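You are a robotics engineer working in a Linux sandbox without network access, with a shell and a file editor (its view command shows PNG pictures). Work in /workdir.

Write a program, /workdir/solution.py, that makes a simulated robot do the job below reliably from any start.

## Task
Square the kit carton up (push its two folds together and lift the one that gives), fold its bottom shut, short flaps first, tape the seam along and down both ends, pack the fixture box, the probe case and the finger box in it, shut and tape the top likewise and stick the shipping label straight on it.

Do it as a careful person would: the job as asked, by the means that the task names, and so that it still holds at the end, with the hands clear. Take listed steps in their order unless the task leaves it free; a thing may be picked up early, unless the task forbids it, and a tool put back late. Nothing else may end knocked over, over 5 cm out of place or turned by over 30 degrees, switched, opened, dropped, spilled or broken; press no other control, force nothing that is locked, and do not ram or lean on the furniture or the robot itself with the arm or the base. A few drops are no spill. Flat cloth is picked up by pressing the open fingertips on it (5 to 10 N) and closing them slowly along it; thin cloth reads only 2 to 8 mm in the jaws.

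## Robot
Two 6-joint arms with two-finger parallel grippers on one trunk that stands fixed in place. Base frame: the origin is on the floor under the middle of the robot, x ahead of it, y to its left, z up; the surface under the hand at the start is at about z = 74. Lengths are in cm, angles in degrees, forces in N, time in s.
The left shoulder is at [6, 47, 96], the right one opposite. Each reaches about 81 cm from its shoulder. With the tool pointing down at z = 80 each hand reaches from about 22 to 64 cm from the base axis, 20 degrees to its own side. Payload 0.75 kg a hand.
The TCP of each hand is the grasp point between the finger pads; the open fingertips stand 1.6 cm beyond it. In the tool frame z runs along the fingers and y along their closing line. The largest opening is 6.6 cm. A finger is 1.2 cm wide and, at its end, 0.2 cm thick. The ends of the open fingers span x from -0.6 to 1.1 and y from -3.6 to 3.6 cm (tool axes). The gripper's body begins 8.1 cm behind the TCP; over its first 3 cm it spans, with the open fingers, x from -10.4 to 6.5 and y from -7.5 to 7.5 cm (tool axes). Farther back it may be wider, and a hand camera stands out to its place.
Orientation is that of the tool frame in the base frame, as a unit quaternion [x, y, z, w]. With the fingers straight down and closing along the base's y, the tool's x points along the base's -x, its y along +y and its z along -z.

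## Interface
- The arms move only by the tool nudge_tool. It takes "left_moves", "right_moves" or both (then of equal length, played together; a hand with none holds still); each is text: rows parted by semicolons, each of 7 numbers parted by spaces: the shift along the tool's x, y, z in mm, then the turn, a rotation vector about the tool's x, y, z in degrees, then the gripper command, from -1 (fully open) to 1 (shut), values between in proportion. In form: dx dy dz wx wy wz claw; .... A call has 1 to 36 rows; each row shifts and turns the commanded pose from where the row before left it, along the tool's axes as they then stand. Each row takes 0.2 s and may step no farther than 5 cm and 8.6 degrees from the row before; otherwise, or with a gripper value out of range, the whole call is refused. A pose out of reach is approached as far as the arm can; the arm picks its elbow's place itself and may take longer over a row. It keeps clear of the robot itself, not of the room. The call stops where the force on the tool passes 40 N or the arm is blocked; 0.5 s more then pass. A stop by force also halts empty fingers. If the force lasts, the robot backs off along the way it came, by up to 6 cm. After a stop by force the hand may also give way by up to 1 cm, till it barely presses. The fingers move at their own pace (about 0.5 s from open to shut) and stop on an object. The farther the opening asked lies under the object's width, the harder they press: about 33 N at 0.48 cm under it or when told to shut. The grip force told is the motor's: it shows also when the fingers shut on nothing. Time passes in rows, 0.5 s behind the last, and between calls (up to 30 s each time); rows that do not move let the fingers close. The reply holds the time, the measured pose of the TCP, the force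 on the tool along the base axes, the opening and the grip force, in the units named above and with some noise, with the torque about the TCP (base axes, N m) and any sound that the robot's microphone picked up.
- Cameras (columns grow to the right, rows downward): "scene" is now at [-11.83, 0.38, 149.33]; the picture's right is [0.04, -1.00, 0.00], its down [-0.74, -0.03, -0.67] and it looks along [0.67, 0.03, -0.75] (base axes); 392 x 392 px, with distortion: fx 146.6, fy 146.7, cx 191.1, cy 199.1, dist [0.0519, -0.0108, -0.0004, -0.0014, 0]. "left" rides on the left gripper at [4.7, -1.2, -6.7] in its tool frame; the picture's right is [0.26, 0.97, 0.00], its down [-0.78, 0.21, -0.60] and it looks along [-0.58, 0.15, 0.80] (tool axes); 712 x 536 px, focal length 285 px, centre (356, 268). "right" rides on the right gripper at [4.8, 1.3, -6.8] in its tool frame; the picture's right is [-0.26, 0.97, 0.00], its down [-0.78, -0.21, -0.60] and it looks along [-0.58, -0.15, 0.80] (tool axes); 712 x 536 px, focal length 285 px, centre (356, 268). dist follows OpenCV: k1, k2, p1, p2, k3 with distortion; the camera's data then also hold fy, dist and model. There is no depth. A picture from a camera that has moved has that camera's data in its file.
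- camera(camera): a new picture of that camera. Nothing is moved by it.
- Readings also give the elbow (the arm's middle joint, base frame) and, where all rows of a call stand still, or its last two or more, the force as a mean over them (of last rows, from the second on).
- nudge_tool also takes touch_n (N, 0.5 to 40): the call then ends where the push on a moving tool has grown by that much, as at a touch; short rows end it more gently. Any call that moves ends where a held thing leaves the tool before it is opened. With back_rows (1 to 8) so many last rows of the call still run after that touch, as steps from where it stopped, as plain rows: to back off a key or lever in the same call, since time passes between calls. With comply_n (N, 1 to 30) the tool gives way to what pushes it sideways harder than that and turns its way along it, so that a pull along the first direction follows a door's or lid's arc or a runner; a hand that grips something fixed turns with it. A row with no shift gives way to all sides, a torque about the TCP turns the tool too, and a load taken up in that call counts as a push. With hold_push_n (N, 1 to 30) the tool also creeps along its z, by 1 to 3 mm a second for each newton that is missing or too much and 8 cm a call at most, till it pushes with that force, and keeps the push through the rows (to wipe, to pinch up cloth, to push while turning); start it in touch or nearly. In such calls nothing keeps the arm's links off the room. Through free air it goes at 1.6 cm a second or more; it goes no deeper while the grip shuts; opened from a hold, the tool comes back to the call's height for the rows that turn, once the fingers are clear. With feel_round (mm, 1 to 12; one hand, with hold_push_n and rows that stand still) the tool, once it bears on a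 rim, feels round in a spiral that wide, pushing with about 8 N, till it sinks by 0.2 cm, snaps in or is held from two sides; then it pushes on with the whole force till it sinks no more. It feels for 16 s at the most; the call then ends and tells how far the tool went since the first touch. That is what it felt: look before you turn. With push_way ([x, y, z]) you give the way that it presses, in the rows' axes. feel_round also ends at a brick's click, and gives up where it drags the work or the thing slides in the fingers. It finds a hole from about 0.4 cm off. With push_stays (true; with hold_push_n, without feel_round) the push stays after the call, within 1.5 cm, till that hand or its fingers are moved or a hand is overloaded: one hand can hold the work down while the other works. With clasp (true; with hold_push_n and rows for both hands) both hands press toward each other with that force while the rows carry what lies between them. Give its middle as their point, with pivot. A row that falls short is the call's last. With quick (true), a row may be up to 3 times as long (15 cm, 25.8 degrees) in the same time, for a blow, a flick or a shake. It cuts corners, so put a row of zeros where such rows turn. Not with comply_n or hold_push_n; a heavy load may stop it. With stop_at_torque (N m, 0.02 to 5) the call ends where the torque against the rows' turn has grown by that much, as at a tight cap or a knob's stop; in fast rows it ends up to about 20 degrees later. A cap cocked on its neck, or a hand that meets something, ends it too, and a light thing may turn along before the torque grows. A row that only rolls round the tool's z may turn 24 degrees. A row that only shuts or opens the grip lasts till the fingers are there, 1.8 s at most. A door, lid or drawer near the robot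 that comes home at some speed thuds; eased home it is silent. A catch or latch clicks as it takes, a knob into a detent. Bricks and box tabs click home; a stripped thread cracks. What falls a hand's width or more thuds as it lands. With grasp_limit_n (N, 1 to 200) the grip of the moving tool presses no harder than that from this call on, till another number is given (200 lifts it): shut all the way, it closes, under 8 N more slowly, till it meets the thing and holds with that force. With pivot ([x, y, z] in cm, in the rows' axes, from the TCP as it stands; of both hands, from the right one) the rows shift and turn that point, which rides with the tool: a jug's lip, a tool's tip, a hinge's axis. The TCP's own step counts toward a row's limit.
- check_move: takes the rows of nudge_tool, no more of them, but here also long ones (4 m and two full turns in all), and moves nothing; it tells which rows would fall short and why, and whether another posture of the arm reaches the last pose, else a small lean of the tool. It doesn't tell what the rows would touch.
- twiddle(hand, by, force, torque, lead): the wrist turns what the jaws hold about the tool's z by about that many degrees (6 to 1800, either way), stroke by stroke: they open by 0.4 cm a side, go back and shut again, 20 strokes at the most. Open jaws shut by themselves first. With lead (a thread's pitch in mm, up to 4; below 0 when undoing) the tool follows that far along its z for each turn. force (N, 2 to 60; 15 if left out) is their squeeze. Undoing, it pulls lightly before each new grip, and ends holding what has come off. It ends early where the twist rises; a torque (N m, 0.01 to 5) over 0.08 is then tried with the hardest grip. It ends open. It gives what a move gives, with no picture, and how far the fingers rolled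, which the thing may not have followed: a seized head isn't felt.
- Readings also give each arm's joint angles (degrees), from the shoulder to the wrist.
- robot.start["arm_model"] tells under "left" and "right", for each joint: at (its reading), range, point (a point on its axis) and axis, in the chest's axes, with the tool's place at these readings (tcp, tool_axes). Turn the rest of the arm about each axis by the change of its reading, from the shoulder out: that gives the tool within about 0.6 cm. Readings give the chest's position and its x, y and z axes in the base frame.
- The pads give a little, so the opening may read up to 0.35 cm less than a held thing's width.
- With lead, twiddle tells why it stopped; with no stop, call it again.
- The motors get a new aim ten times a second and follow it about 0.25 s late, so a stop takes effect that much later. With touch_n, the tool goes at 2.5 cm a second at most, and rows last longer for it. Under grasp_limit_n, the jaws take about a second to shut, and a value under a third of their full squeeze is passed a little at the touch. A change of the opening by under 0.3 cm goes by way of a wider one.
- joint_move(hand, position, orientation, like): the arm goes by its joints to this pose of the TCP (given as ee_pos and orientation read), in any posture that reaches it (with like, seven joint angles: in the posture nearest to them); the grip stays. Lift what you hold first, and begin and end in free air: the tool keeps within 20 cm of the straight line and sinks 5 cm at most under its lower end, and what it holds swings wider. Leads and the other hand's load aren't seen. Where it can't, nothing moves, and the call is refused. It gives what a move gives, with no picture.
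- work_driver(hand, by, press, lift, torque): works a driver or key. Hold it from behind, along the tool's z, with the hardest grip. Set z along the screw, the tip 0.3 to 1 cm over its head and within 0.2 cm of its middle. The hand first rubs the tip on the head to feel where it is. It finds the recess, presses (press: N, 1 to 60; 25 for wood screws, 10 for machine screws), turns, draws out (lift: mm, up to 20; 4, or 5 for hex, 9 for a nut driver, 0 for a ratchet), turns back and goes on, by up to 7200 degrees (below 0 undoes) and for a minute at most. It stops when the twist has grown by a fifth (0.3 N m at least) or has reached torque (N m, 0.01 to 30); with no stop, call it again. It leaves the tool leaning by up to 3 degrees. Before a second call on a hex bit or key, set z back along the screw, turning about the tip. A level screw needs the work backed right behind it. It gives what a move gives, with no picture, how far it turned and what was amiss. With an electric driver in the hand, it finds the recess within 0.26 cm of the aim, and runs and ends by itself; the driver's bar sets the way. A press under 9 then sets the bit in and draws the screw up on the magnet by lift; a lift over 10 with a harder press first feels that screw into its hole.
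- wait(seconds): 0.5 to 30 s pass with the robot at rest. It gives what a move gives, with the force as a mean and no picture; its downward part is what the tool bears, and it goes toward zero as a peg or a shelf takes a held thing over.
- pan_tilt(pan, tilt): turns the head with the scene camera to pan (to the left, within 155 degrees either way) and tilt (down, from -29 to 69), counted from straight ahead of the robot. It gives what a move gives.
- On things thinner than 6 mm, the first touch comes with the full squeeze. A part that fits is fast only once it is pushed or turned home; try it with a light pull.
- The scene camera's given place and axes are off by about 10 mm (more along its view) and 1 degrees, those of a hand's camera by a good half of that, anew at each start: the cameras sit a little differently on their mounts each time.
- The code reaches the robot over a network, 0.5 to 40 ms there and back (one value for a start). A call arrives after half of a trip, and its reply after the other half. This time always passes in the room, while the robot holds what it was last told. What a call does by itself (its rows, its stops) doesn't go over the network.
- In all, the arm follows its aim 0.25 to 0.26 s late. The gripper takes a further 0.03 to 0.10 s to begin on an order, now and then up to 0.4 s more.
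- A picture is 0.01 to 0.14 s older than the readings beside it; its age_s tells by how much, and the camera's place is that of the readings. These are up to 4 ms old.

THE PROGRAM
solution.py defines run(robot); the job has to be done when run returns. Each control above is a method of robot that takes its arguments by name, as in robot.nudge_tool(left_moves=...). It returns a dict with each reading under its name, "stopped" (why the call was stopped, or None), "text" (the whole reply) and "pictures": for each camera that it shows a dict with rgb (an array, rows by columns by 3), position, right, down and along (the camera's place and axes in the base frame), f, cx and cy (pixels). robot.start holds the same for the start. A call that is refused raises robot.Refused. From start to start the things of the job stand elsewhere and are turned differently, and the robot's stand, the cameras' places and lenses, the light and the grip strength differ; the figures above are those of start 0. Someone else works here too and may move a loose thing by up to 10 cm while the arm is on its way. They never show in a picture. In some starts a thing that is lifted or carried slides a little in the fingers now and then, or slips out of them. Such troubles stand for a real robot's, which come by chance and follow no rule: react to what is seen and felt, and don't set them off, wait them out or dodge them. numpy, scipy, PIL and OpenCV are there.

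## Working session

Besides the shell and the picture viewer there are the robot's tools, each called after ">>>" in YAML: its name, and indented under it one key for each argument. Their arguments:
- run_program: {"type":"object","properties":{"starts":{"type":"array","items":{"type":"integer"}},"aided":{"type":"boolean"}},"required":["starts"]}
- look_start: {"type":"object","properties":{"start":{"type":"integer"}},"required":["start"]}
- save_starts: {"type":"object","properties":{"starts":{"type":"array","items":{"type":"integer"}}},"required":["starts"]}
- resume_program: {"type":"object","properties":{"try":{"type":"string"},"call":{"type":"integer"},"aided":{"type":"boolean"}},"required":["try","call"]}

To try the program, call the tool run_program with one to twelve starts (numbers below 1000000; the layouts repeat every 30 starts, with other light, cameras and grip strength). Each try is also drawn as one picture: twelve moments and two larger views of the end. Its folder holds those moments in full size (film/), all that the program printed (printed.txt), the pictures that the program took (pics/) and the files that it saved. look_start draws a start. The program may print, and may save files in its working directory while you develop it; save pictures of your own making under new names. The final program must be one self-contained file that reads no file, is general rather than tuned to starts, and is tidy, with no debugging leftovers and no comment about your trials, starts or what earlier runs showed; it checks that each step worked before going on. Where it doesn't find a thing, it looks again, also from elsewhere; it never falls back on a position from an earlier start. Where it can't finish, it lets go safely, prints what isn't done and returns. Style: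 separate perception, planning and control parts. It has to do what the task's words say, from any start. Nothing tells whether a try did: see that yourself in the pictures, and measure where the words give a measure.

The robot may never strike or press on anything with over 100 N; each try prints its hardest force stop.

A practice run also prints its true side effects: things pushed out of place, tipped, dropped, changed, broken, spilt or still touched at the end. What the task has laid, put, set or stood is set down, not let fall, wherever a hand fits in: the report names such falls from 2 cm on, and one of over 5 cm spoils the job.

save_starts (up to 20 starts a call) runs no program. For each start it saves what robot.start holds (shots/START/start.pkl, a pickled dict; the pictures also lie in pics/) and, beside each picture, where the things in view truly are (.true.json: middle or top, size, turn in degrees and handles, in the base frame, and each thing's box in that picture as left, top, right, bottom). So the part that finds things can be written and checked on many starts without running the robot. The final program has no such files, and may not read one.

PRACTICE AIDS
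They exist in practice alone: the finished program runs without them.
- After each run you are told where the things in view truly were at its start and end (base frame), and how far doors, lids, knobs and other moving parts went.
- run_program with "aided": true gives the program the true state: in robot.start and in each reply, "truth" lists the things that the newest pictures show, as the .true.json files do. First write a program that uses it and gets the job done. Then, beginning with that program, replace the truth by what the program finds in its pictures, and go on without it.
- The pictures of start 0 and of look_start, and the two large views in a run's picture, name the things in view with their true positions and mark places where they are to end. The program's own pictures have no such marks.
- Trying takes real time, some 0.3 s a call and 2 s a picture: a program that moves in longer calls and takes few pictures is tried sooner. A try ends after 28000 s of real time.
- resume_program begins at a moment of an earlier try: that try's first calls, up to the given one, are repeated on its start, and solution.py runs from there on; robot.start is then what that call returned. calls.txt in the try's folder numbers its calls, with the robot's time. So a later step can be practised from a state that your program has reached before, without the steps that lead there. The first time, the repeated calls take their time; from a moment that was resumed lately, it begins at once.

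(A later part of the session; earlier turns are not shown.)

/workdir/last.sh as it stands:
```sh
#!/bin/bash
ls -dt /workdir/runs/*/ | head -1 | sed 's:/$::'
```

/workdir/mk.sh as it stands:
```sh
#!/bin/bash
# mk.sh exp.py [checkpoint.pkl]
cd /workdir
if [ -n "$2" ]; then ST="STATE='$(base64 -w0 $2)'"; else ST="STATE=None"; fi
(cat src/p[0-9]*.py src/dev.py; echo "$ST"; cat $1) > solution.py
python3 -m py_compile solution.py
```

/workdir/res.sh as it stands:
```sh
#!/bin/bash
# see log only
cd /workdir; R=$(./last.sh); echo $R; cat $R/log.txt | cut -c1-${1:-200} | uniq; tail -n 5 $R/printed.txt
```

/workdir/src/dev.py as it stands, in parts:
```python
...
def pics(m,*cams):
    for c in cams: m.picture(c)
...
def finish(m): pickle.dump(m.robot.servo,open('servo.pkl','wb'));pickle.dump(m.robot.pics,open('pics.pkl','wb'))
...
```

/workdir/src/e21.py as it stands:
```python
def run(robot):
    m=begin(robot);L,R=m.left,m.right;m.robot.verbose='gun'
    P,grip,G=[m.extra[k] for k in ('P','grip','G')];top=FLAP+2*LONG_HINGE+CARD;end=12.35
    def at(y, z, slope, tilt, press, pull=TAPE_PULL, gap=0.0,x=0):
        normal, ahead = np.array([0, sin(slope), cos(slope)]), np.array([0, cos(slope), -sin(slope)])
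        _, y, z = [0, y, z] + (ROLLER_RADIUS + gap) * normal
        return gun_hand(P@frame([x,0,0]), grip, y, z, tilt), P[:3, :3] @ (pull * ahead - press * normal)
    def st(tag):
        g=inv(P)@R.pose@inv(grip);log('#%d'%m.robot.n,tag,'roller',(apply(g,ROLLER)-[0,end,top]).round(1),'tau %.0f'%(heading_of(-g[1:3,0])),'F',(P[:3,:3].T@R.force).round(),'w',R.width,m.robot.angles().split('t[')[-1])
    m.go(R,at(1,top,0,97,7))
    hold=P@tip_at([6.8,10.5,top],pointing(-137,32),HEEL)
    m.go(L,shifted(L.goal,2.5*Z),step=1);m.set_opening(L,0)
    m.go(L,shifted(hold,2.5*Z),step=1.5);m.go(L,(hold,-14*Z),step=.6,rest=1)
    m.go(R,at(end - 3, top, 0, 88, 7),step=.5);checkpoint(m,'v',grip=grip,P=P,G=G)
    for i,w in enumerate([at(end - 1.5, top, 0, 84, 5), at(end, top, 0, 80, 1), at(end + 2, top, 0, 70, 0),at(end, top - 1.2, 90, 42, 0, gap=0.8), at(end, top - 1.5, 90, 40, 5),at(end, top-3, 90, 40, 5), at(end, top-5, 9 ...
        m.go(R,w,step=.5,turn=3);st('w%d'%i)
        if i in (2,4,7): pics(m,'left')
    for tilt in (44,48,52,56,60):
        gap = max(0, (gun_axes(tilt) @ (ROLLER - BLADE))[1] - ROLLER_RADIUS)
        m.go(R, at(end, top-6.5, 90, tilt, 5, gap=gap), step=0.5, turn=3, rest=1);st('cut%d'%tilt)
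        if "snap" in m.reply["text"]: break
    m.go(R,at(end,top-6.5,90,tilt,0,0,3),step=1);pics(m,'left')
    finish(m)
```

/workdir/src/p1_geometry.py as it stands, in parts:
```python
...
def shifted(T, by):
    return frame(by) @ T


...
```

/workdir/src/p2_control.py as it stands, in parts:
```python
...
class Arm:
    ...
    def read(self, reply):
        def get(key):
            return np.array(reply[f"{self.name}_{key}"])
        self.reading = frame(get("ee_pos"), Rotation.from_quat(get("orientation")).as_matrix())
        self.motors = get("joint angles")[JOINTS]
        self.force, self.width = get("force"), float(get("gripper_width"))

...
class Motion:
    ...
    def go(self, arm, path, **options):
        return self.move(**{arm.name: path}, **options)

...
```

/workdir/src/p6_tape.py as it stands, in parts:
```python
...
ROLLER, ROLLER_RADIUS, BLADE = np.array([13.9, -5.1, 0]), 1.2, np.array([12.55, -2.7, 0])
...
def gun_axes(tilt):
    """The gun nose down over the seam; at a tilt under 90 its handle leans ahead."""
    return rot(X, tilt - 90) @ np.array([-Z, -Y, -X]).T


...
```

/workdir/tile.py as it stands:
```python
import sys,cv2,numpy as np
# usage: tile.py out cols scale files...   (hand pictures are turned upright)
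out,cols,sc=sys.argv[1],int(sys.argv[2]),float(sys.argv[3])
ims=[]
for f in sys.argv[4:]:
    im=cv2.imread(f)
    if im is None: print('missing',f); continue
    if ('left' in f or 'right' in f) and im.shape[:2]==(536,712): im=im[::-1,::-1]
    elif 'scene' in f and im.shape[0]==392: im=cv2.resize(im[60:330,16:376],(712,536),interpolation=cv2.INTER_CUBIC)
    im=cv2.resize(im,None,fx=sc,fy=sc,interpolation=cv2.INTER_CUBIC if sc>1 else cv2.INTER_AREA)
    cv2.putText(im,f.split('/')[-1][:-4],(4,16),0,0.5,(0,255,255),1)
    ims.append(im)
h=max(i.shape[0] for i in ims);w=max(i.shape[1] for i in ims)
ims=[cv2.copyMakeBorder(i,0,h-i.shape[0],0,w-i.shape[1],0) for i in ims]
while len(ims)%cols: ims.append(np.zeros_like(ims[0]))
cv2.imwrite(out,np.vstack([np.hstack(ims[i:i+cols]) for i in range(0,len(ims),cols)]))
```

>>> resume_program:
  try: "041_start0"
  call: 97
  aided: true

```text
start 0: the program ran to its end; ended at 216 s after 23 calls; force stops 0; side effects: pk carton back bottom is still touched; pk gun is still touched; picture: runs/045_start0/film.png
truly, at the start (base frame, cm): kit carton middle [48.0, 3.5, 74.2], turned -90.0 degrees; fixture box middle [37.5, 27.2, 76.2], turned -162.0 degrees; kit carton inside top [43.5, 3.5, 82.8], turned -90.0 degrees; probe case middle [48.6, 27.9, 75.4], turned -80.0 degrees; finger box middle [35.8, -29.9, 75.7], turned -81.0 degrees; shipping label middle [60.7, 31.7, 81.5], turned -107.0 degrees; kit carton back bottom flap middle [38.6, -13.5, 75.2], turned to 0.0 degrees (shut 90.0, open 0.0); kit carton back wall middle [48.0, -13.5, 75.2], turned to 178.0 degrees (shut 90.0, open 0.0); kit carton front bottom flap middle [38.6, 3.5, 74.2], turned to 0.0 degrees (shut 90.0, open 0.0);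 kit carton left bottom flap middle [39.0, 7.0, 74.9], turned to 0.0 degrees (shut 90.0, open 0.0); kit carton left wall middle [48.0, 7.0, 74.9], turned to 2.0 degrees (shut 90.0, open 0.0); kit carton back top flap middle [57.4, -13.5, 75.2], turned to 0.0 degrees (shut 90.0, open 0.0); label feeder middle [63.2, 30.9, 77.7], turned -107.0 degrees; kit carton left top flap middle [57.0, 7.0, 74.9], turned to 0.0 degrees (shut 90.0, open 0.0); kit carton front top flap middle [57.4, 3.5, 74.2], turned to 0.0 degrees (shut 90.0, open 0.0); red tape gun middle [51.6, -42.4, 76.9], turned 26.0 degrees
truly, at the end (base frame, cm): kit carton middle [34.1, -10.5, 87.7], turned -70.0 degrees; fixture box middle [37.5, 27.2, 76.2], turned -162.0 degrees; kit carton inside top [42.2, -7.5, 92.1], turned -70.0 degrees; probe case middle [48.6, 27.9, 75.4], turned -80.0 degrees; shipping label middle [60.7, 31.7, 81.5], turned -107.0 degrees; red tape gun middle [35.4, 10.5, 101.9], turned -71.0 degrees; kit carton left bottom flap middle [39.5, -0.5, 92.1], turned to 92.3 degrees (shut 90.0, open 0.0); kit carton left wall middle [38.2, 3.6, 87.6], turned to 87.7 degrees (shut 90.0, open 0.0); kit carton back bottom flap middle [46.6, -6.6, 92.7], turned to 90.3 degrees (shut 90.0, open 0.0); kit carton back wall middle [50.6, -5.1, 87.6], turned to 92.3 degrees (shut 90.0, open 0.0); kit carton front bottom flap middle [38.2, -9.0, 92.7], turned to 90.3 degrees (shut 90.0, open 0.0); kit carton left top flap middle [38.2, 3.6, 78.6], turned to 0.0 degrees (shut 90.0, open 0.0); kit carton back top flap middle [50.7, -5.1, 78.3], turned to -1.3 degrees (shut 90.0, open 0.0); kit carton front top flap middle [34.2, -10.5, 78.3], turned to 0.8 degrees (shut 90.0, open 0.0);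 label feeder middle [63.2, 30.9, 77.7], turned -107.0 degrees; leaflet middle [86.1, 3.3, 87.3], turned -93.0 degrees
truly, parts that move: kit carton back bottom flap turns from 90 (shut) to 0 (open) degrees: 0 at the start, 0 to 90.4 on the way, 90.3 at the end; kit carton back wall turns from 90 (shut) to 0 (open) degrees: 178 at the start, 92.3 to 178 on the way, 92.3 at the end; kit carton front bottom flap turns from 90 (shut) to 0 (open) degrees: 0 at the start, 0 to 90.3 on the way, 90.3 at the end; kit carton left bottom flap turns from 90 (shut) to 0 (open) degrees: 0 at the start, 0 to 92.4 on the way, 92.3 at the end; kit carton left wall turns from 90 (shut) to 0 (open) degrees: 2 at the start, 2 to 87.7 on the way, 87.7 at the end; kit carton back top flap turns from 90 (shut) to 0 (open) degrees: 0 at the start, -1.3 to 0 on the way, -1.3 at the end; kit carton left top flap turns from 90 (shut) to 0 (open) degrees: 0 at the start, 0 to 0 on the way, 0 at the end; kit carton front top flap turns from 90 (shut) to 0 (open) degrees: 0 at the start, 0 to 1.1 on the way, 0.8 at the end
```

```bash
cd /workdir; ./res.sh 260 | grep -v AUDIT; python3 tile.py v/a.png 2 0.9 $(ls $(./last.sh)/pics/*left.png | tail -4)
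```

```text
/workdir/runs/045_start0
   #102 ! heard: rip, rip, rip
CHECKPOINT v 102
   #103 ! heard: rip
#103 w0 roller [ 0.  -1.1  1. ] tau 84 F [-4. -6.  0.] w 2.17 39.7, -0.6, 108.5] y-73 t90
#104 w1 roller [-0.   0.5  1.3] tau 81 F [-5. -8. -5.] w 2.17 38.8, 1.7, 109.0] y-70 t90
#105 w2 roller [0.2 2.6 1.7] tau 71 F [ -5. -10.  -6.] w 2.17 37.2, 6.0, 109.7] y-67 t91
#107 w3 roller [ 0.3  2.  -0.9] tau 43 F [ -7. -14.  -5.] w 2.17 35.2, 12.2, 105.4] y-69 t90
#108 w4 roller [ 0.6  0.6 -1.2] tau 40 F [ 6. 13. -4.] w 2.19 35.7, 11.6, 104.8] y-70 t91
#110 w5 roller [ 0.5  0.6 -2.7] tau 40 F [ 1.  3. -1.] w 2.2 35.7, 11.6, 103.2] y-70 t91
#111 w6 roller [ 0.5  0.6 -4.8] tau 40 F [ 1.  6. -1.] w 2.2 35.7, 11.5, 101.1] y-70 t91
#112 w7 roller [ 0.5  0.5 -6.2] tau 40 F [ 1.  5. -2.] w 2.2 35.7, 11.5, 99.7] y-70 t91
#114 cut44 roller [ 0.5  0.5 -7.1] tau 43 F [ 7. 16. -6.] w 2.2 36.0, 10.9, 99.2] y-70 t90
#115 cut48 roller [ 0.4  0.9 -6.7] tau 47 F [ 4. 13. -5.] w 2.2 35.9, 10.2, 100.0] y-69 t91
#116 cut52 roller [ 0.2  1.3 -6.4] tau 52 F [ 5. 18. -4.] w 2.2 35.8, 9.5, 100.7] y-69 t91
#117 cut56 roller [ 0.   1.5 -6.2] tau 55 F [ 6. 17. -4.] w 2.2 35.9, 8.8, 101.2] y-68 t91
#118 cut60 roller [ 0.2  1.8 -5.9] tau 60 F [ 4. 15. -1.] w 2.24 36.2, 8.0, 101.7] y-69 t91
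```

View /workdir/v/a.png

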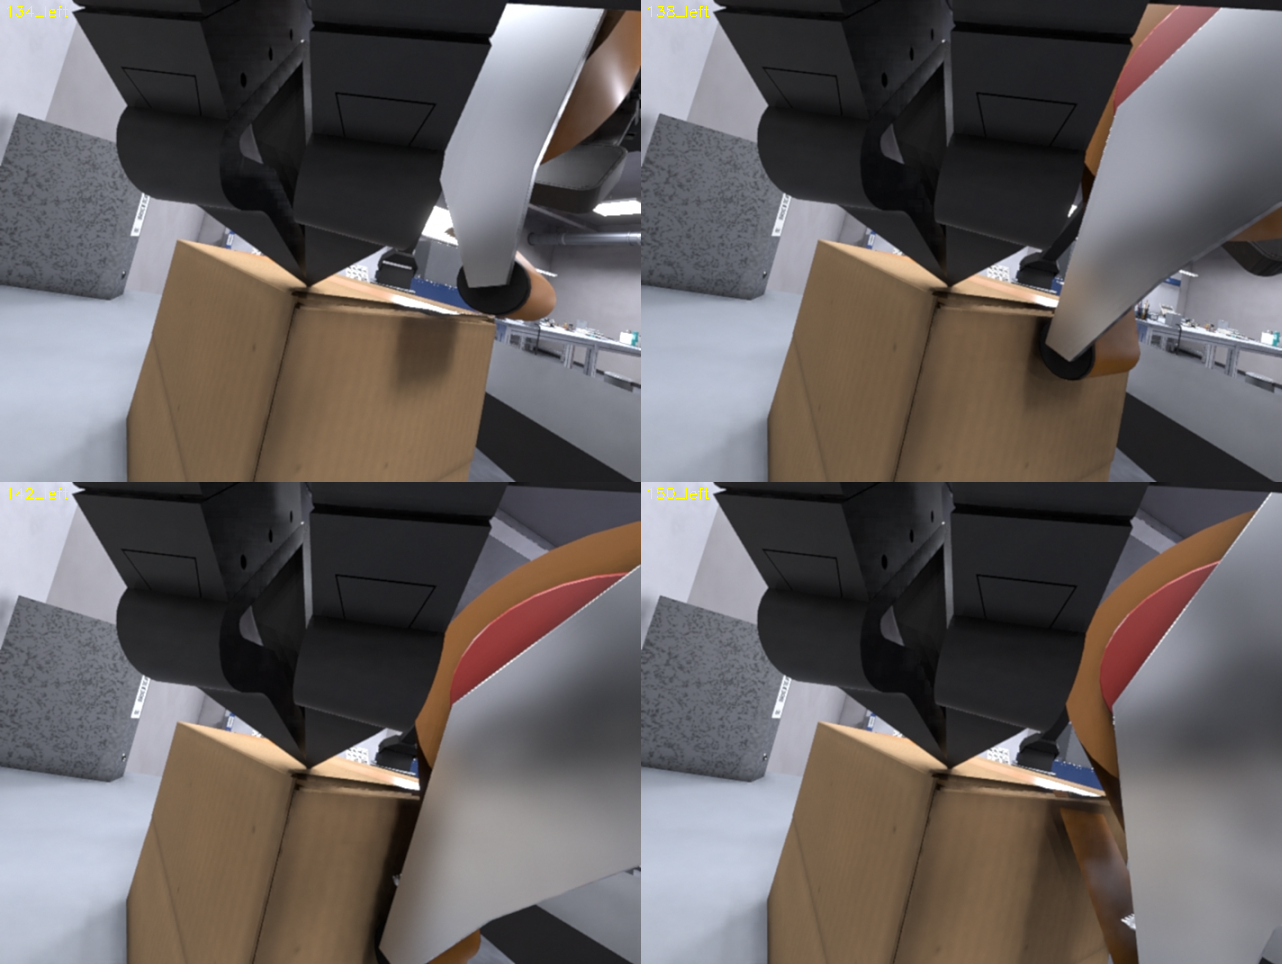

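```bash
cd /workdir; python3 - <<'E'
s=open('src/e21.py').read()
i=s.index("    m.go(R,at(1,top");j=s.index("    for i,w in enumerate")
s=s[:i]+s[j:]
s=s.replace("90, 40, 5)","90, 40, 9)").replace("90, tilt, 5,","90, tilt, 8,").replace("if i in (2,4,7): pics(m,'left')","")
open('src/e22.py','w').write(s)
E
./mk.sh src/e22.py runs/045_start0/ck_v.pkl
```

```text
(no output)
```

>>> resume_program:
  try: "045_start0"
  call: 102
  aided: true

```text
start 0: the program ran to its end; ended at 216 s after 15 calls; force stops 0; side effects: pk carton back bottom is still touched; pk gun is still touched; picture: runs/046_start0/film.png
truly, at the start (base frame, cm): kit carton middle [48.0, 3.5, 74.2], turned -90.0 degrees; fixture box middle [37.5, 27.2, 76.2], turned -162.0 degrees; kit carton inside top [43.5, 3.5, 82.8], turned -90.0 degrees; probe case middle [48.6, 27.9, 75.4], turned -80.0 degrees; finger box middle [35.8, -29.9, 75.7], turned -81.0 degrees; shipping label middle [60.7, 31.7, 81.5], turned -107.0 degrees; kit carton back bottom flap middle [38.6, -13.5, 75.2], turned to 0.0 degrees (shut 90.0, open 0.0); kit carton back wall middle [48.0, -13.5, 75.2], turned to 178.0 degrees (shut 90.0, open 0.0); kit carton front bottom flap middle [38.6, 3.5, 74.2], turned to 0.0 degrees (shut 90.0, open 0.0); kit carton left bottom flap middle [39.0, 7.0, 74.9], turned to 0.0 degrees (shut 90.0, open 0.0); kit carton left wall middle [48.0, 7.0, 74.9], turned to 2.0 degrees (shut 90.0, open 0.0); kit carton back top flap middle [57.4, -13.5, 75.2], turned to 0.0 degrees (shut 90.0, open 0.0); label feeder middle [63.2, 30.9, 77.7], turned -107.0 degrees; kit carton left top flap middle [57.0, 7.0, 74.9], turned to 0.0 degrees (shut 90.0, open 0.0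); kit carton front top flap middle [57.4, 3.5, 74.2], turned to 0.0 degrees (shut 90.0, open 0.0); red tape gun middle [51.6, -42.4, 76.9], turned 26.0 degrees
truly, at the end (base frame, cm): kit carton middle [34.1, -10.5, 87.7], turned -70.0 degrees; fixture box middle [37.5, 27.2, 76.2], turned -162.0 degrees; kit carton inside top [42.3, -7.5, 92.1], turned -70.0 degrees; probe case middle [48.6, 27.9, 75.4], turned -80.0 degrees; shipping label middle [60.7, 31.7, 81.5], turned -107.0 degrees; red tape gun middle [35.3, 10.5, 101.7], turned -70.0 degrees; kit carton left bottom flap middle [39.5, -0.5, 92.1], turned to 92.3 degrees (shut 90.0, open 0.0); kit carton left wall middle [38.2, 3.6, 87.6], turned to 87.7 degrees (shut 90.0, open 0.0); kit carton back bottom flap middle [46.6, -6.6, 92.7], turned to 90.3 degrees (shut 90.0, open 0.0); kit carton back wall middle [50.6, -5.1, 87.6], turned to 92.3 degrees (shut 90.0, open 0.0); kit carton front bottom flap middle [38.2, -9.0, 92.7], turned to 90.3 degrees (shut 90.0, open 0.0); kit carton left top flap middle [38.2, 3.6, 78.6], turned to 0.0 degrees (shut 90.0, open 0.0); kit carton back top flap middle [50.7, -5.1, 78.3], turned to -1.3 degrees (shut 90.0, open 0.0); kit carton front top flap middle [34.2, -10.5, 78.3], turned to 0.8 degrees (shut 90.0, open 0.0); label feeder middle [63.2, 30.9, 77.7], turned -107.0 degrees; leaflet middle [86.1, 3.3, 87.3], turned -93.0 degrees
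truly, parts that move: kit carton back bottom flap turns from 90 (shut) to 0 (open) degrees: 0 at the start, 0 to 90.4 on the way, 90.3 at the end; kit carton back wall turns from 90 (shut) to 0 (open) degrees: 178 at the start, 92.3 to 178 on the way, 92.3 at the end; kit carton front bottom flap turns from 90 (shut) to 0 (open) degrees: 0 at the start, 0 to 90.3 on the way, 90.3 at the end; kit carton left bottom flap turns from 90 (shut) to 0 (open) degrees: 0 at the start, 0 to 92.4 on the way, 92.3 at the end; kit carton left wall turns from 90 (shut) to 0 (open) degrees: 2 at the start, 2 to 87.7 on the way, 87.7 at the end; kit carton back top flap turns from 90 (shut) to 0 (open) degrees: 0 at the start, -1.3 to 0 on the way, -1.3 at the end; kit carton left top flap turns from 90 (shut) to 0 (open) degrees: 0 at the start, 0 to 0 on the way, 0 at the end; kit carton front top flap turns from 90 (shut) to 0 (open) degrees: 0 at the start, 0 to 1.1 on the way, 0.8 at the end
```

```bash
cd /workdir; ./res.sh 260 | grep -v AUDIT; python3 tile.py v/a.png 2 0.7 $(ls $(./last.sh)/pics/*left.png | tail -1)
```

```text
/workdir/runs/046_start0
   #103 ! heard: rip
#103 w0 roller [ 0.1 -1.2  1. ] tau 84 F [-2. -7. -1.] w 2.18 39.8, -0.7, 108.5] y-72 t90
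#104 w1 roller [0.  0.5 1.2] tau 81 F [-6. -7. -6.] w 2.18 38.7, 1.7, 108.9] y-68 t90
#105 w2 roller [0.2 2.4 1.7] tau 71 F [ -6. -10.  -6.] w 2.18 37.3, 5.9, 109.7] y-67 t90
#106 w3 roller [ 0.4  2.  -0.9] tau 42 F [ -6. -14.  -4.] w 2.18 35.2, 12.3, 105.4] y-69 t90
   #107 ! heard: rip
#107 w4 roller [ 0.8 -0.3 -1.4] tau 39 F [ 5. 15. -4.] w 2.29 36.3, 11.1, 104.1] y-71 t91
#108 w5 roller [ 0.9 -0.3 -2.7] tau 40 F [ 1.  5. -1.] w 2.28 36.5, 11.1, 102.8] y-72 t91
   #109 ! heard: rip
#109 w6 roller [ 0.8 -0.5 -4.6] tau 39 F [ 1.  5. -1.] w 2.29 36.5, 10.9, 100.9] y-71 t91
#110 w7 roller [ 0.9 -0.5 -6.2] tau 39 F [ 1.  6. -1.] w 2.29 36.5, 11.0, 99.2] y-71 t91
#111 cut44 roller [ 0.9 -0.1 -6.5] tau 43 F [ 6. 18. -4.] w 2.29 36.4, 10.6, 99.4] y-71 t91
#112 cut48 roller [ 0.6  0.3 -6.3] tau 46 F [ 6. 17. -3.] w 2.29 36.2, 10.0, 100.0] y-70 t91
#113 cut52 roller [ 0.4  0.5 -6.1] tau 51 F [ 6. 19. -3.] w 2.29 36.2, 9.2, 100.6] y-70 t91
#114 cut56 roller [ 0.6  0.8 -5.8] tau 55 F [ 5. 17. -2.] w 2.3 36.4, 8.5, 101.2] y-70 t91
#115 cut60 roller [ 0.6  1.  -5.7] tau 59 F [ 5. 16. -2.] w 2.3 36.5, 7.8, 101.6] y-70 t91
```

View /workdir/v/a.png

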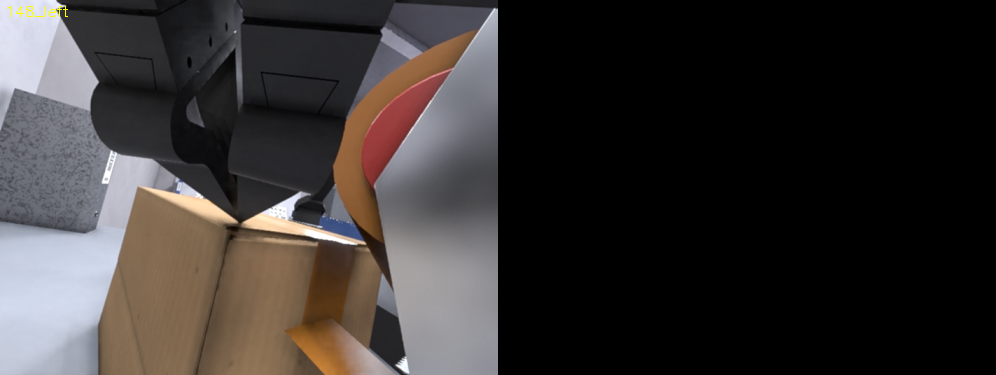

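```bash
cd /workdir; python3 - <<'E'
s=open('src/e22.py').read()
i=s.index("    for i,w in enumerate")
s=s[:i]+'''    def seq(ws):
        for k,w in enumerate(ws):
            m.go(R,at(end,top-w[0],90,w[1],w[2],0,w[3]),step=.5,turn=3);st(str(w))
            if 'snap' in m.reply['text']: break
        m.go(R,at(end,top-w[0],90,55,0,0,3),step=1);pics(m,'left')
    m.go(R,[at(end - 1.5, top, 0, 84, 5), at(end, top, 0, 80, 1), at(end + 2, top, 0, 70, 0),at(end, top - 1.2, 90, 42, 0, gap=0.8), at(end, top - 1.5, 90, 38, 8),at(end, top-4.8, 90, 38, 8)],step=.5,turn=3);st('laid')
    seq([(4.8,42,0,.2),(5.5,48,0,.2),(6.5,52,0,.2),(7.3,54,0,.2),(7.4,54,3,0),(7.5,56,5,0),(7.6,60,5,0),(8,60,5,0)])
    m.go(R,[at(end,top-.5,90,42,0,0,2)],step=1)
    m.go(R,[at(end,top-.5,90,38,8),at(end,top-3.5,90,38,8)],step=.5);st('laid')
    seq([(3.5,45,0,.2),(3.5,70,0,1),(4.5,70,0,1),(5.5,70,0,1),(6,70,0,1),(6.5,70,0,1),(6.5,70,4,1),(6.5,78,4,1.2)])
    finish(m)
'''
open('src/e23.py','w').write(s)
E
./mk.sh src/e23.py runs/045_start0/ck_v.pkl
```

```text
(no output)
```

>>> resume_program:
  try: "045_start0"
  call: 102
  aided: true

```text
start 0: the program ran to its end; ended at 232 s after 24 calls; force stops 0; side effects: pk carton back bottom is still touched; pk gun is still touched; picture: runs/047_start0/film.png
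truly, at the start (base frame, cm): kit carton middle [48.0, 3.5, 74.2], turned -90.0 degrees; fixture box middle [37.5, 27.2, 76.2], turned -162.0 degrees; kit carton inside top [43.5, 3.5, 82.8], turned -90.0 degrees; probe case middle [48.6, 27.9, 75.4], turned -80.0 degrees; finger box middle [35.8, -29.9, 75.7], turned -81.0 degrees; shipping label middle [60.7, 31.7, 81.5], turned -107.0 degrees; kit carton back bottom flap middle [38.6, -13.5, 75.2], turned to 0.0 degrees (shut 90.0, open 0.0); kit carton back wall middle [48.0, -13.5, 75.2], turned to 178.0 degrees (shut 90.0, open 0.0); kit carton front bottom flap middle [38.6, 3.5, 74.2], turned to 0.0 degrees (shut 90.0, open 0.0); kit carton left bottom flap middle [39.0, 7.0, 74.9], turned to 0.0 degrees (shut 90.0, open 0.0); kit carton left wall middle [48.0, 7.0, 74.9], turned to 2.0 degrees (shut 90.0, open 0.0); kit carton back top flap middle [57.4, -13.5, 75.2], turned to 0.0 degrees (shut 90.0, open 0.0); label feeder middle [63.2, 30.9, 77.7], turned -107.0 degrees; kit carton left top flap middle [57.0, 7.0, 74.9], turned to 0.0 degrees (shut 90.0, open 0.0); kit carton front top flap middle [57.4, 3.5, 74.2], turned to 0.0 degrees (shut 90.0, open 0.0); red tape gun middle [51.6, -42.4, 76.9], turned 26.0 degrees
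truly, at the end (base frame, cm): kit carton middle [34.1, -10.5, 87.7], turned -70.0 degrees; fixture box middle [37.5, 27.2, 76.2], turned -162.0 degrees; kit carton inside top [42.3, -7.5, 92.1], turned -70.0 degrees; probe case middle [48.6, 27.9, 75.4], turned -80.0 degrees; finger box middle [35.8, -29.9, 75.7], turned -81.0 degrees; shipping label middle [60.7, 31.7, 81.5], turned -107.0 degrees; red tape gun middle [35.2, 11.6, 101.3], turned -71.0 degrees; kit carton left bottom flap middle [39.5, -0.5, 92.1], turned to 92.3 degrees (shut 90.0, open 0.0); kit carton left wall middle [38.2, 3.6, 87.6], turned to 87.7 degrees (shut 90.0, open 0.0); kit carton back bottom flap middle [46.6, -6.6, 92.7], turned to 90.3 degrees (shut 90.0, open 0.0); kit carton back wall middle [50.6, -5.1, 87.6], turned to 92.3 degrees (shut 90.0, open 0.0); kit carton front bottom flap middle [38.2, -9.0, 92.7], turned to 90.2 degrees (shut 90.0, open 0.0); kit carton left top flap middle [38.2, 3.6, 78.6], turned to 0.0 degrees (shut 90.0, open 0.0); kit carton back top flap middle [50.7, -5.1, 78.3], turned to -1.3 degrees (shut 90.0, open 0.0); kit carton front top flap middle [34.2, -10.5, 78.3], turned to 0.8 degrees (shut 90.0, open 0.0); label feeder middle [63.2, 30.9, 77.7], turned -107.0 degrees
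truly, parts that move: kit carton back bottom flap turns from 90 (shut) to 0 (open) degrees: 0 at the start, 0 to 90.3 on the way, 90.3 at the end; kit carton back wall turns from 90 (shut) to 0 (open) degrees: 178 at the start, 92.3 to 178 on the way, 92.3 at the end; kit carton front bottom flap turns from 90 (shut) to 0 (open) degrees: 0 at the start, 0 to 90.3 on the way, 90.2 at the end; kit carton left bottom flap turns from 90 (shut) to 0 (open) degrees: 0 at the start, 0 to 92.4 on the way, 92.3 at the end; kit carton left wall turns from 90 (shut) to 0 (open) degrees: 2 at the start, 2 to 87.7 on the way, 87.7 at the end; kit carton back top flap turns from 90 (shut) to 0 (open) degrees: 0 at the start, -1.3 to 0 on the way, -1.3 at the end; kit carton left top flap turns from 90 (shut) to 0 (open) degrees: 0 at the start, 0 to 0 on the way, 0 at the end; kit carton front top flap turns from 90 (shut) to 0 (open) degrees: 0 at the start, 0 to 0.8 on the way, 0.8 at the end
```

```bash
cd /workdir; ./res.sh 260 | grep -v AUDIT; python3 tile.py v/a.png 2 0.9 $(ls $(./last.sh)/pics/*left.png | tail -2)
```

```text
/workdir/runs/047_start0
   #103 ! heard: rip
   #104 ! heard: snap, rip
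#104 laid roller [ 0.4  0.3 -4.5] tau 38 F [-0.  6. -2.] w 2.21 35.6, 11.7, 101.0] y-71 t91
#105 (4.8, 42, 0, 0.2) roller [ 0.8  1.  -5.2] tau 42 F [ 8. 15. -6.] w 2.21 35.9, 11.7, 100.9] y-70 t90
#106 (5.5, 48, 0, 0.2) roller [ 0.3  1.6 -5.9] tau 48 F [ 7. 14. -6.] w 2.21 35.7, 10.7, 100.8] y-69 t90
#107 (6.5, 52, 0, 0.2) roller [ 0.5  1.5 -6.8] tau 52 F [ 7. 13. -6.] w 2.21 36.2, 9.8, 100.2] y-69 t90
#108 (7.3, 54, 0, 0.2) roller [ 0.4  2.  -7.1] tau 54 F [ 7. 14. -5.] w 2.21 36.0, 9.6, 100.1] y-68 t90
#109 (7.4, 54, 3, 0) roller [ 0.4  1.8 -6.9] tau 54 F [ 6. 15. -4.] w 2.21 35.9, 9.4, 100.3] y-68 t91
#110 (7.5, 56, 5, 0) roller [ 0.3  1.8 -6.7] tau 56 F [ 5. 16. -1.] w 2.25 35.8, 9.0, 100.6] y-67 t91
#111 (7.6, 60, 5, 0) roller [ 0.2  2.2 -6.4] tau 60 F [ 4. 17. -1.] w 2.25 35.9, 8.3, 101.1] y-66 t91
#112 (8, 60, 5, 0) roller [ 0.3  2.2 -6.4] tau 60 F [ 0. 10.  4.] w 2.25 35.9, 8.2, 101.2] y-67 t92
   #116 ! heard: rip
#116 laid roller [ 1.2 -0.5 -3.2] tau 38 F [ 1.  6. -1.] w 2.27 36.6, 11.4, 102.0] y-72 t91
   #117 ! heard: rip
#117 (3.5, 45, 0, 0.2) roller [ 0.8  1.  -3.8] tau 45 F [ 8. 14. -6.] w 2.3 36.1, 11.1, 102.3] y-70 t90
#118 (3.5, 70, 0, 1) roller [ 0.2  2.3 -3.9] tau 70 F [ 6. 11. -6.] w 2.28 37.3, 6.4, 103.8] y-71 t90
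#119 (4.5, 70, 0, 1) roller [ 0.3  2.4 -4.4] tau 71 F [ 2.  2. -1.] w 2.28 37.2, 6.2, 103.3] y-68 t90
#120 (5.5, 70, 0, 1) roller [ 0.3  2.3 -5.1] tau 71 F [-0.  2. -1.] w 2.24 37.3, 6.2, 102.6] y-69 t90
#121 (6, 70, 0, 1) roller [ 0.4  2.5 -5.2] tau 71 F [1. 2. 0.] w 2.24 37.3, 6.2, 102.5] y-67 t91
#122 (6.5, 70, 0, 1) roller [ 0.6  2.6 -5.3] tau 71 F [1. 3. 3.] w 2.24 37.3, 6.3, 102.4] y-67 t91
#123 (6.5, 70, 4, 1) roller [ 0.6  2.4 -5.2] tau 71 F [2. 7. 3.] w 2.23 37.2, 6.2, 102.4] y-66 t91
#124 (6.5, 78, 4, 1.2) roller [ 0.5  2.9 -4.7] tau 78 F [ 3. 12.  2.] w 2.24 37.4, 4.8, 102.8] y-59 t91
```

View /workdir/v/a.png

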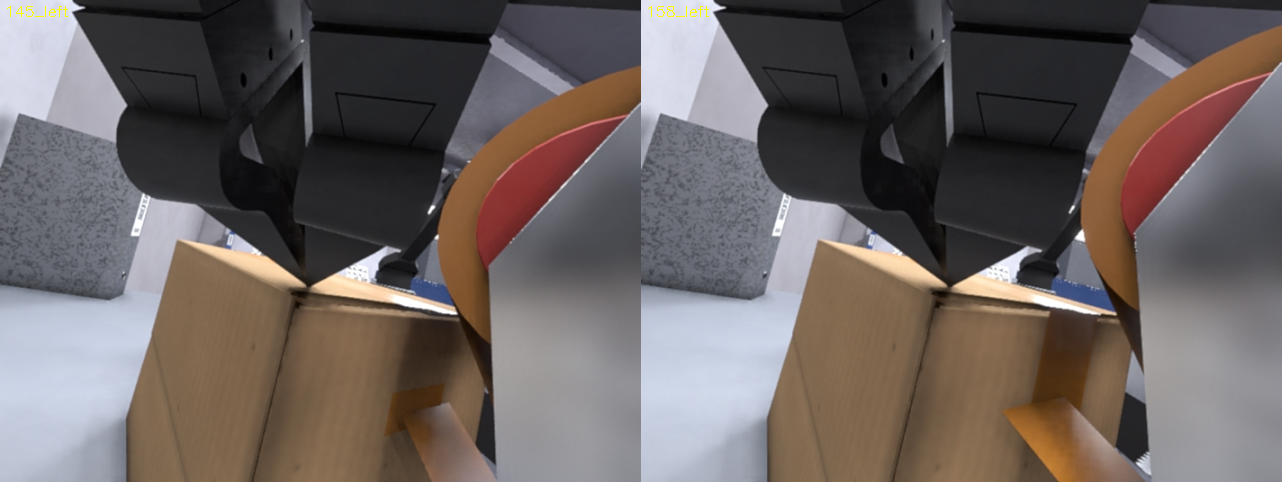

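```bash
cd /workdir; python3 - <<'E'
s=open('src/e22.py').read()
i=s.index("    for i,w in enumerate")
s=s[:i]+'''    def go(tag,w,quiet=False):
        m.go(R,w,step=.5,turn=3);sn='snap' in m.reply['text']
        if sn or not quiet: st(tag)
        return sn
    m.go(R,[at(end - 1.5, top, 0, 84, 5), at(end, top, 0, 80, 1), at(end + 2, top, 0, 70, 0),at(end, top - 1.2, 90, 42, 0, gap=0.8)],step=.5,turn=3)
    m.go(R,at(end, top - 1.5, 90, 38, 8),step=.5,rest=3);st('E3 stuck')
    go('off',at(end,top-1.5,90,42,0,0,.6))
    for d,t,g in ((1.8,58,.5),(3,58,.4),(4,58,.3),(4.5,58,.3),(5,58,.3),(5.5,58,.3),(5.5,64,.4),(5.5,70,.6)):
        if go(str((d,t,g)),at(end,top-d,90,t,0,0,g)): break
    m.go(R,at(end,top-d,90,55,0,0,3),step=1);pics(m,'left')
    m.go(R,at(end,top+4,90,75,0,0,3),step=1);x=-5
    for y in (12,9,6,3,0,-3,-6): go('back %d'%y,at(y,top,0,90,0,0,3,x=x*min(1,(12-y)/9)),True)
    m.go(R,at(-10,top,0,95,0,0,1,x=x));go('E1 lay',[at(-10,top,0,95,7,x=x),at(-8,top,0,95,7,x=x)])
    go('hop4',[at(-8,top,0,95,0,0,.7,x=x),at(-4,top,0,95,0,0,.7,x=x)]);go('press',[at(-4,top,0,95,7,x=x),at(-3,top,0,95,7,x=x)])
    for k in range(1,16):
        if go('E2 fwd %d'%k,at(-3+k,top,0,95,0,0,.7,x=x),True): break
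    pics(m,'scene')
    m.go(R,at(5,top,0,90,0,0,1,x=x));go('lay',[at(5,top,0,90,7,x=x),at(7,top,0,90,7,x=x)])
    for k in range(1,14):
        if go('E2 up %d'%k,at(7,top,0,90,0,0,k,x=x),True): break
    m.go(L,shifted(L.goal,[0,4,8]));pics(m,'left')
    finish(m)
'''
open('src/e23.py','w').write(s)
E
./mk.sh src/e23.py runs/045_start0/ck_v.pkl; python3 dry.py 0 | grep -v apart
```

```text
(no output)
```

>>> resume_program:
  try: "045_start0"
  call: 102
  aided: true

```text
start 0: the program ran to its end; ended at 273 s after 59 calls; force stops 0; side effects: pk gun is still touched; picture: runs/048_start0/film.png
truly, at the start (base frame, cm): kit carton middle [48.0, 3.5, 74.2], turned -90.0 degrees; fixture box middle [37.5, 27.2, 76.2], turned -162.0 degrees; kit carton inside top [43.5, 3.5, 82.8], turned -90.0 degrees; probe case middle [48.6, 27.9, 75.4], turned -80.0 degrees; finger box middle [35.8, -29.9, 75.7], turned -81.0 degrees; shipping label middle [60.7, 31.7, 81.5], turned -107.0 degrees; kit carton back bottom flap middle [38.6, -13.5, 75.2], turned to 0.0 degrees (shut 90.0, open 0.0); kit carton back wall middle [48.0, -13.5, 75.2], turned to 178.0 degrees (shut 90.0, open 0.0); kit carton front bottom flap middle [38.6, 3.5, 74.2], turned to 0.0 degrees (shut 90.0, open 0.0); kit carton left bottom flap middle [39.0, 7.0, 74.9], turned to 0.0 degrees (shut 90.0, open 0.0); kit carton left wall middle [48.0, 7.0, 74.9], turned to 2.0 degrees (shut 90.0, open 0.0); kit carton back top flap middle [57.4, -13.5, 75.2], turned to 0.0 degrees (shut 90.0, open 0.0); label feeder middle [63.2, 30.9, 77.7], turned -107.0 degrees; kit carton left top flap middle [57.0, 7.0, 74.9], turned to 0.0 degrees (shut 90.0, open 0.0); kit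 carton front top flap middle [57.4, 3.5, 74.2], turned to 0.0 degrees (shut 90.0, open 0.0); red tape gun middle [51.6, -42.4, 76.9], turned 26.0 degrees
truly, at the end (base frame, cm): kit carton middle [34.1, -10.5, 87.6], turned -70.0 degrees; fixture box middle [37.5, 27.2, 76.2], turned -162.0 degrees; kit carton inside top [42.2, -7.5, 92.1], turned -70.0 degrees; probe case middle [48.6, 27.9, 75.4], turned -80.0 degrees; finger box middle [35.8, -29.9, 75.7], turned -81.0 degrees; shipping label middle [60.7, 31.7, 81.5], turned -107.0 degrees; red tape gun middle [37.0, -7.4, 120.6], turned 72.0 degrees; kit carton left bottom flap middle [39.5, -0.4, 92.1], turned to 92.3 degrees (shut 90.0, open 0.0); kit carton left wall middle [38.2, 3.7, 87.6], turned to 87.7 degrees (shut 90.0, open 0.0); kit carton back bottom flap middle [46.6, -6.6, 92.7], turned to 90.3 degrees (shut 90.0, open 0.0); kit carton back wall middle [50.6, -5.1, 87.6], turned to 92.3 degrees (shut 90.0, open 0.0); kit carton front bottom flap middle [38.1, -9.0, 92.7], turned to 90.1 degrees (shut 90.0, open 0.0); kit carton left top flap middle [38.2, 3.7, 78.7], turned to 0.0 degrees (shut 90.0, open 0.0); kit carton back top flap middle [50.7, -5.1, 78.3], turned to -1.2 degrees (shut 90.0, open 0.0); kit carton front top flap middle [34.1, -10.4, 78.3], turned to 0.7 degrees (shut 90.0, open 0.0); label feeder middle [63.2, 30.9, 77.7], turned -107.0 degrees
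truly, parts that move: kit carton back bottom flap turns from 90 (shut) to 0 (open) degrees: 0 at the start, 0 to 90.3 on the way, 90.3 at the end; kit carton back wall turns from 90 (shut) to 0 (open) degrees: 178 at the start, 92.3 to 178 on the way, 92.3 at the end; kit carton front bottom flap turns from 90 (shut) to 0 (open) degrees: 0 at the start, 0 to 90.3 on the way, 90.1 at the end; kit carton left bottom flap turns from 90 (shut) to 0 (open) degrees: 0 at the start, 0 to 92.4 on the way, 92.3 at the end; kit carton left wall turns from 90 (shut) to 0 (open) degrees: 2 at the start, 2 to 87.7 on the way, 87.7 at the end; kit carton back top flap turns from 90 (shut) to 0 (open) degrees: 0 at the start, -1.3 to 0 on the way, -1.2 at the end; kit carton left top flap turns from 90 (shut) to 0 (open) degrees: 0 at the start, 0 to 0 on the way, 0 at the end; kit carton front top flap turns from 90 (shut) to 0 (open) degrees: 0 at the start, 0 to 0.8 on the way, 0.7 at the end
```

```bash
cd /workdir; ./res.sh 260 | grep -v AUDIT; python3 tile.py v/a.png 2 0.9 $(ls $(./last.sh)/pics/*left.png | tail -2)
```

```text
/workdir/runs/048_start0
   #103 ! heard: rip
#105 E3 stuck roller [ 0.5  0.3 -1. ] tau 38 F [ 2.  6. -2.] w 2.22 35.7, 11.8, 104.5] y-71 t91
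   #106 ! heard: rip
#106 off roller [ 0.9  1.4 -2. ] tau 42 F [ 9. 16. -5.] w 2.22 35.8, 12.1, 104.1] y-70 t90
#107 (1.8, 58, 0.5) roller [ 0.4  1.9 -2.1] tau 58 F [ 6. 13. -5.] w 2.22 36.5, 8.8, 105.4] y-69 t90
#108 (3, 58, 0.4) roller [ 0.5  1.9 -2.7] tau 59 F [ 2.  3. -1.] w 2.22 36.5, 8.6, 104.8] y-69 t90
#109 (4, 58, 0.3) roller [ 0.4  1.7 -3.5] tau 59 F [ 0.  1. -1.] w 2.22 36.6, 8.3, 104.0] y-69 t91
#110 (4.5, 58, 0.3) roller [ 0.5  1.6 -4. ] tau 59 F [ 0.  1. -2.] w 2.22 36.6, 8.3, 103.5] y-69 t91
#111 (5, 58, 0.3) roller [ 0.6  1.7 -4.4] tau 59 F [1. 2. 0.] w 2.22 36.7, 8.4, 103.1] y-68 t91
#112 (5.5, 58, 0.3) roller [ 0.6  1.6 -5. ] tau 59 F [-0.  2. -1.] w 2.22 36.7, 8.3, 102.5] y-69 t91
#113 (5.5, 64, 0.4) roller [ 0.3  2.1 -5.6] tau 64 F [ 5. 12. -5.] w 2.22 36.8, 7.4, 102.1] y-68 t90
#114 (5.5, 70, 0.6) roller [ 0.1  2.6 -5.2] tau 70 F [ 5. 12. -4.] w 2.22 36.9, 6.3, 102.6] y-67 t91
   #121 ! heard: snap
#121 back 3 roller [-4.7 -9.2  4.1] tau 90 F [ 4.  7. -2.] w 2.17 38.5, -11.3, 111.0] y100 t90
#126 E1 lay roller [ -5.1 -20.2   1.1] tau 95 F [-3. -4.  5.] w 2.17 42.5, -22.8, 107.5] y115 t89
#127 hop4 roller [ -4.9 -16.4   1.7] tau 95 F [-4. -4. -4.] w 2.17 41.3, -19.1, 108.2] y114 t90
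#128 press roller [ -4.9 -15.    1.1] tau 95 F [-3. -5.  4.] w 2.17 40.9, -17.9, 107.5] y113 t90
#146 lay roller [-4.7 -5.1  1.7] tau 90 F [-2. -6.  6.] w 2.16 37.1, -7.6, 108.1] y83 t91
```

View /workdir/v/a.png

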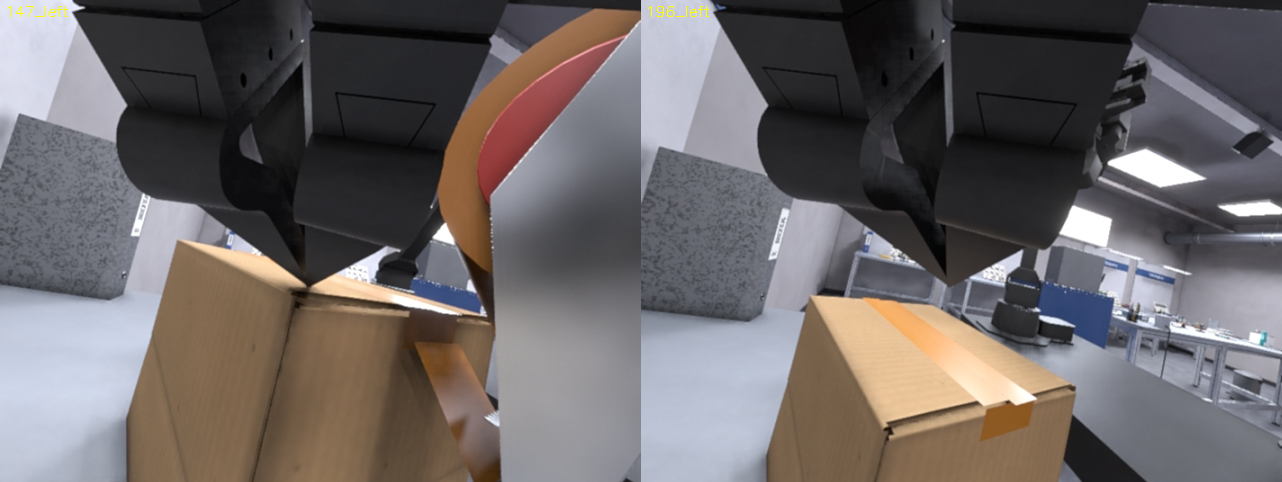

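```bash
cd /workdir; python3 - <<'E'
s=open('src/e23.py').read()
i=s.index("    m.go(R,at(end, top - 1.5, 90, 38, 8)")
s=s[:i]+'''    m.go(R,at(end, top - 1.5, 90, 34, 8),step=.5,rest=3);st('stuck')
    go('laid',at(end,top-4.6,90,36,8))
    for t in (42,46,50,54,58,62,66):
        if go(str(t),at(end,top-4.3,90,t,8,0,max(0,(gun_axes(t) @ (ROLLER - BLADE))[1] - ROLLER_RADIUS))): break
    m.go(R,at(end,top-4.3,90,55,0,0,3),step=1);pics(m,'left')
    m.go(R,at(end,top+4,90,75,0,0,3),step=1)
    for y in (12,9,6,3,0,-3,-6): go('back %d'%y,at(y,top,0,90,0,0,3),True)
    m.go(R,at(-10,top,0,95,0,0,1));go('E1 lay',[at(-10,top,0,95,7),at(-7,top,0,95,7)])
    go('hop4',[at(-7,top,0,95,0,0,.7),at(-2.5,top,0,95,0,0,.7)]);go('press',[at(-2.5,top,0,95,7),at(0,top,0,95,7)])
    for k in range(1,15):
        if go('E2 up %d'%k,at(0,top,0,90,0,0,k),True): break
    m.go(L,shifted(L.goal,[0,4,8]));pics(m,'left')
    finish(m)
'''
open('src/e23.py','w').write(s)
E
./mk.sh src/e23.py runs/045_start0/ck_v.pkl; python3 dry.py 0 | grep -v apart
```

```text
(no output)
```

>>> resume_program:
  try: "045_start0"
  call: 102
  aided: true

```text
start 0: the program ran to its end; ended at 246 s after 31 calls; force stops 0; side effects: pk gun is still touched; picture: runs/049_start0/film.png
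truly, at the start (base frame, cm): kit carton middle [48.0, 3.5, 74.2], turned -90.0 degrees; fixture box middle [37.5, 27.2, 76.2], turned -162.0 degrees; kit carton inside top [43.5, 3.5, 82.8], turned -90.0 degrees; probe case middle [48.6, 27.9, 75.4], turned -80.0 degrees; finger box middle [35.8, -29.9, 75.7], turned -81.0 degrees; shipping label middle [60.7, 31.7, 81.5], turned -107.0 degrees; kit carton back bottom flap middle [38.6, -13.5, 75.2], turned to 0.0 degrees (shut 90.0, open 0.0); kit carton back wall middle [48.0, -13.5, 75.2], turned to 178.0 degrees (shut 90.0, open 0.0); kit carton front bottom flap middle [38.6, 3.5, 74.2], turned to 0.0 degrees (shut 90.0, open 0.0); kit carton left bottom flap middle [39.0, 7.0, 74.9], turned to 0.0 degrees (shut 90.0, open 0.0); kit carton left wall middle [48.0, 7.0, 74.9], turned to 2.0 degrees (shut 90.0, open 0.0); kit carton back top flap middle [57.4, -13.5, 75.2], turned to 0.0 degrees (shut 90.0, open 0.0); label feeder middle [63.2, 30.9, 77.7], turned -107.0 degrees; kit carton left top flap middle [57.0, 7.0, 74.9], turned to 0.0 degrees (shut 90.0, open 0.0); kit carton front top flap middle [57.4, 3.5, 74.2], turned to 0.0 degrees (shut 90.0, open 0.0); red tape gun middle [51.6, -42.4, 76.9], turned 26.0 degrees
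truly, at the end (base frame, cm): kit carton middle [34.1, -10.5, 87.6], turned -70.0 degrees; fixture box middle [37.5, 27.2, 76.2], turned -162.0 degrees; kit carton inside top [42.2, -7.5, 92.1], turned -70.0 degrees; probe case middle [48.6, 27.9, 75.4], turned -80.0 degrees; finger box middle [35.8, -29.9, 75.7], turned -81.0 degrees; shipping label middle [60.7, 31.7, 81.5], turned -107.0 degrees; red tape gun middle [44.0, -12.3, 117.1], turned 115.0 degrees; kit carton left bottom flap middle [39.5, -0.5, 92.1], turned to 92.3 degrees (shut 90.0, open 0.0); kit carton left wall middle [38.2, 3.7, 87.6], turned to 87.7 degrees (shut 90.0, open 0.0); kit carton back bottom flap middle [46.6, -6.6, 92.7], turned to 90.3 degrees (shut 90.0, open 0.0); kit carton back wall middle [50.6, -5.1, 87.6], turned to 92.3 degrees (shut 90.0, open 0.0); kit carton front bottom flap middle [38.2, -9.0, 92.7], turned to 90.2 degrees (shut 90.0, open 0.0); kit carton left top flap middle [38.2, 3.7, 78.7], turned to 0.0 degrees (shut 90.0, open 0.0); kit carton back top flap middle [50.7, -5.1, 78.3], turned to -1.2 degrees (shut 90.0, open 0.0); kit carton front top flap middle [34.1, -10.5, 78.3], turned to 0.7 degrees (shut 90.0, open 0.0); label feeder middle [63.2, 30.9, 77.7], turned -107.0 degrees
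truly, parts that move: kit carton back bottom flap turns from 90 (shut) to 0 (open) degrees: 0 at the start, 0 to 90.3 on the way, 90.3 at the end; kit carton back wall turns from 90 (shut) to 0 (open) degrees: 178 at the start, 92.3 to 178 on the way, 92.3 at the end; kit carton front bottom flap turns from 90 (shut) to 0 (open) degrees: 0 at the start, 0 to 90.3 on the way, 90.2 at the end; kit carton left bottom flap turns from 90 (shut) to 0 (open) degrees: 0 at the start, 0 to 92.4 on the way, 92.3 at the end; kit carton left wall turns from 90 (shut) to 0 (open) degrees: 2 at the start, 2 to 87.7 on the way, 87.7 at the end; kit carton back top flap turns from 90 (shut) to 0 (open) degrees: 0 at the start, -1.3 to 0 on the way, -1.2 at the end; kit carton left top flap turns from 90 (shut) to 0 (open) degrees: 0 at the start, 0 to 0 on the way, 0 at the end; kit carton front top flap turns from 90 (shut) to 0 (open) degrees: 0 at the start, 0 to 0.8 on the way, 0.7 at the end
```

```bash
cd /workdir; ./res.sh 260 | grep -v AUDIT; python3 tile.py v/a.png 2 0.9 $(ls $(./last.sh)/pics/*left.png | tail -2)
```

```text
/workdir/runs/049_start0
   #103 ! heard: rip
   #105 ! heard: rip
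#105 stuck roller [ 0.5  0.3 -1. ] tau 34 F [ -7. -10.  -3.] w 2.23 35.4, 12.6, 103.9] y-71 t91
   #106 ! heard: rip
#106 laid roller [ 0.6  0.  -3.9] tau 36 F [ 3. 10. -2.] w 2.25 35.7, 12.0, 101.1] y-71 t91
#107 42 roller [ 1.  -0.4 -4.7] tau 41 F [ 7. 18. -8.] w 2.24 36.6, 10.7, 101.0] y-72 t91
   #108 ! heard: snap
#108 46 roller [ 1.  -0.5 -4.6] tau 45 F [ 7. 18. -6.] w 2.24 36.8, 9.9, 101.5] y-71 t91
   #120 ! heard: rip
#120 E1 lay roller [ -0.1 -19.1   1.2] tau 95 F [-3. -5.  5.] w 2.16 46.8, -20.1, 107.4] y116 t89
#121 hop4 roller [  0.  -14.8   2. ] tau 95 F [-5. -5. -5.] w 2.16 45.3, -15.9, 108.3] y114 t90
   #122 ! heard: rip, rip
#122 press roller [  0.1 -12.2   1.2] tau 95 F [-3. -4.  5.] w 2.16 44.6, -13.5, 107.5] y116 t89
   #131 ! heard: snap
#131 E2 up 9 roller [  0.  -12.2  10.2] tau 90 F [ 1. -0. -8.] w 2.16 44.0, -12.3, 117.1] y116 t90
```

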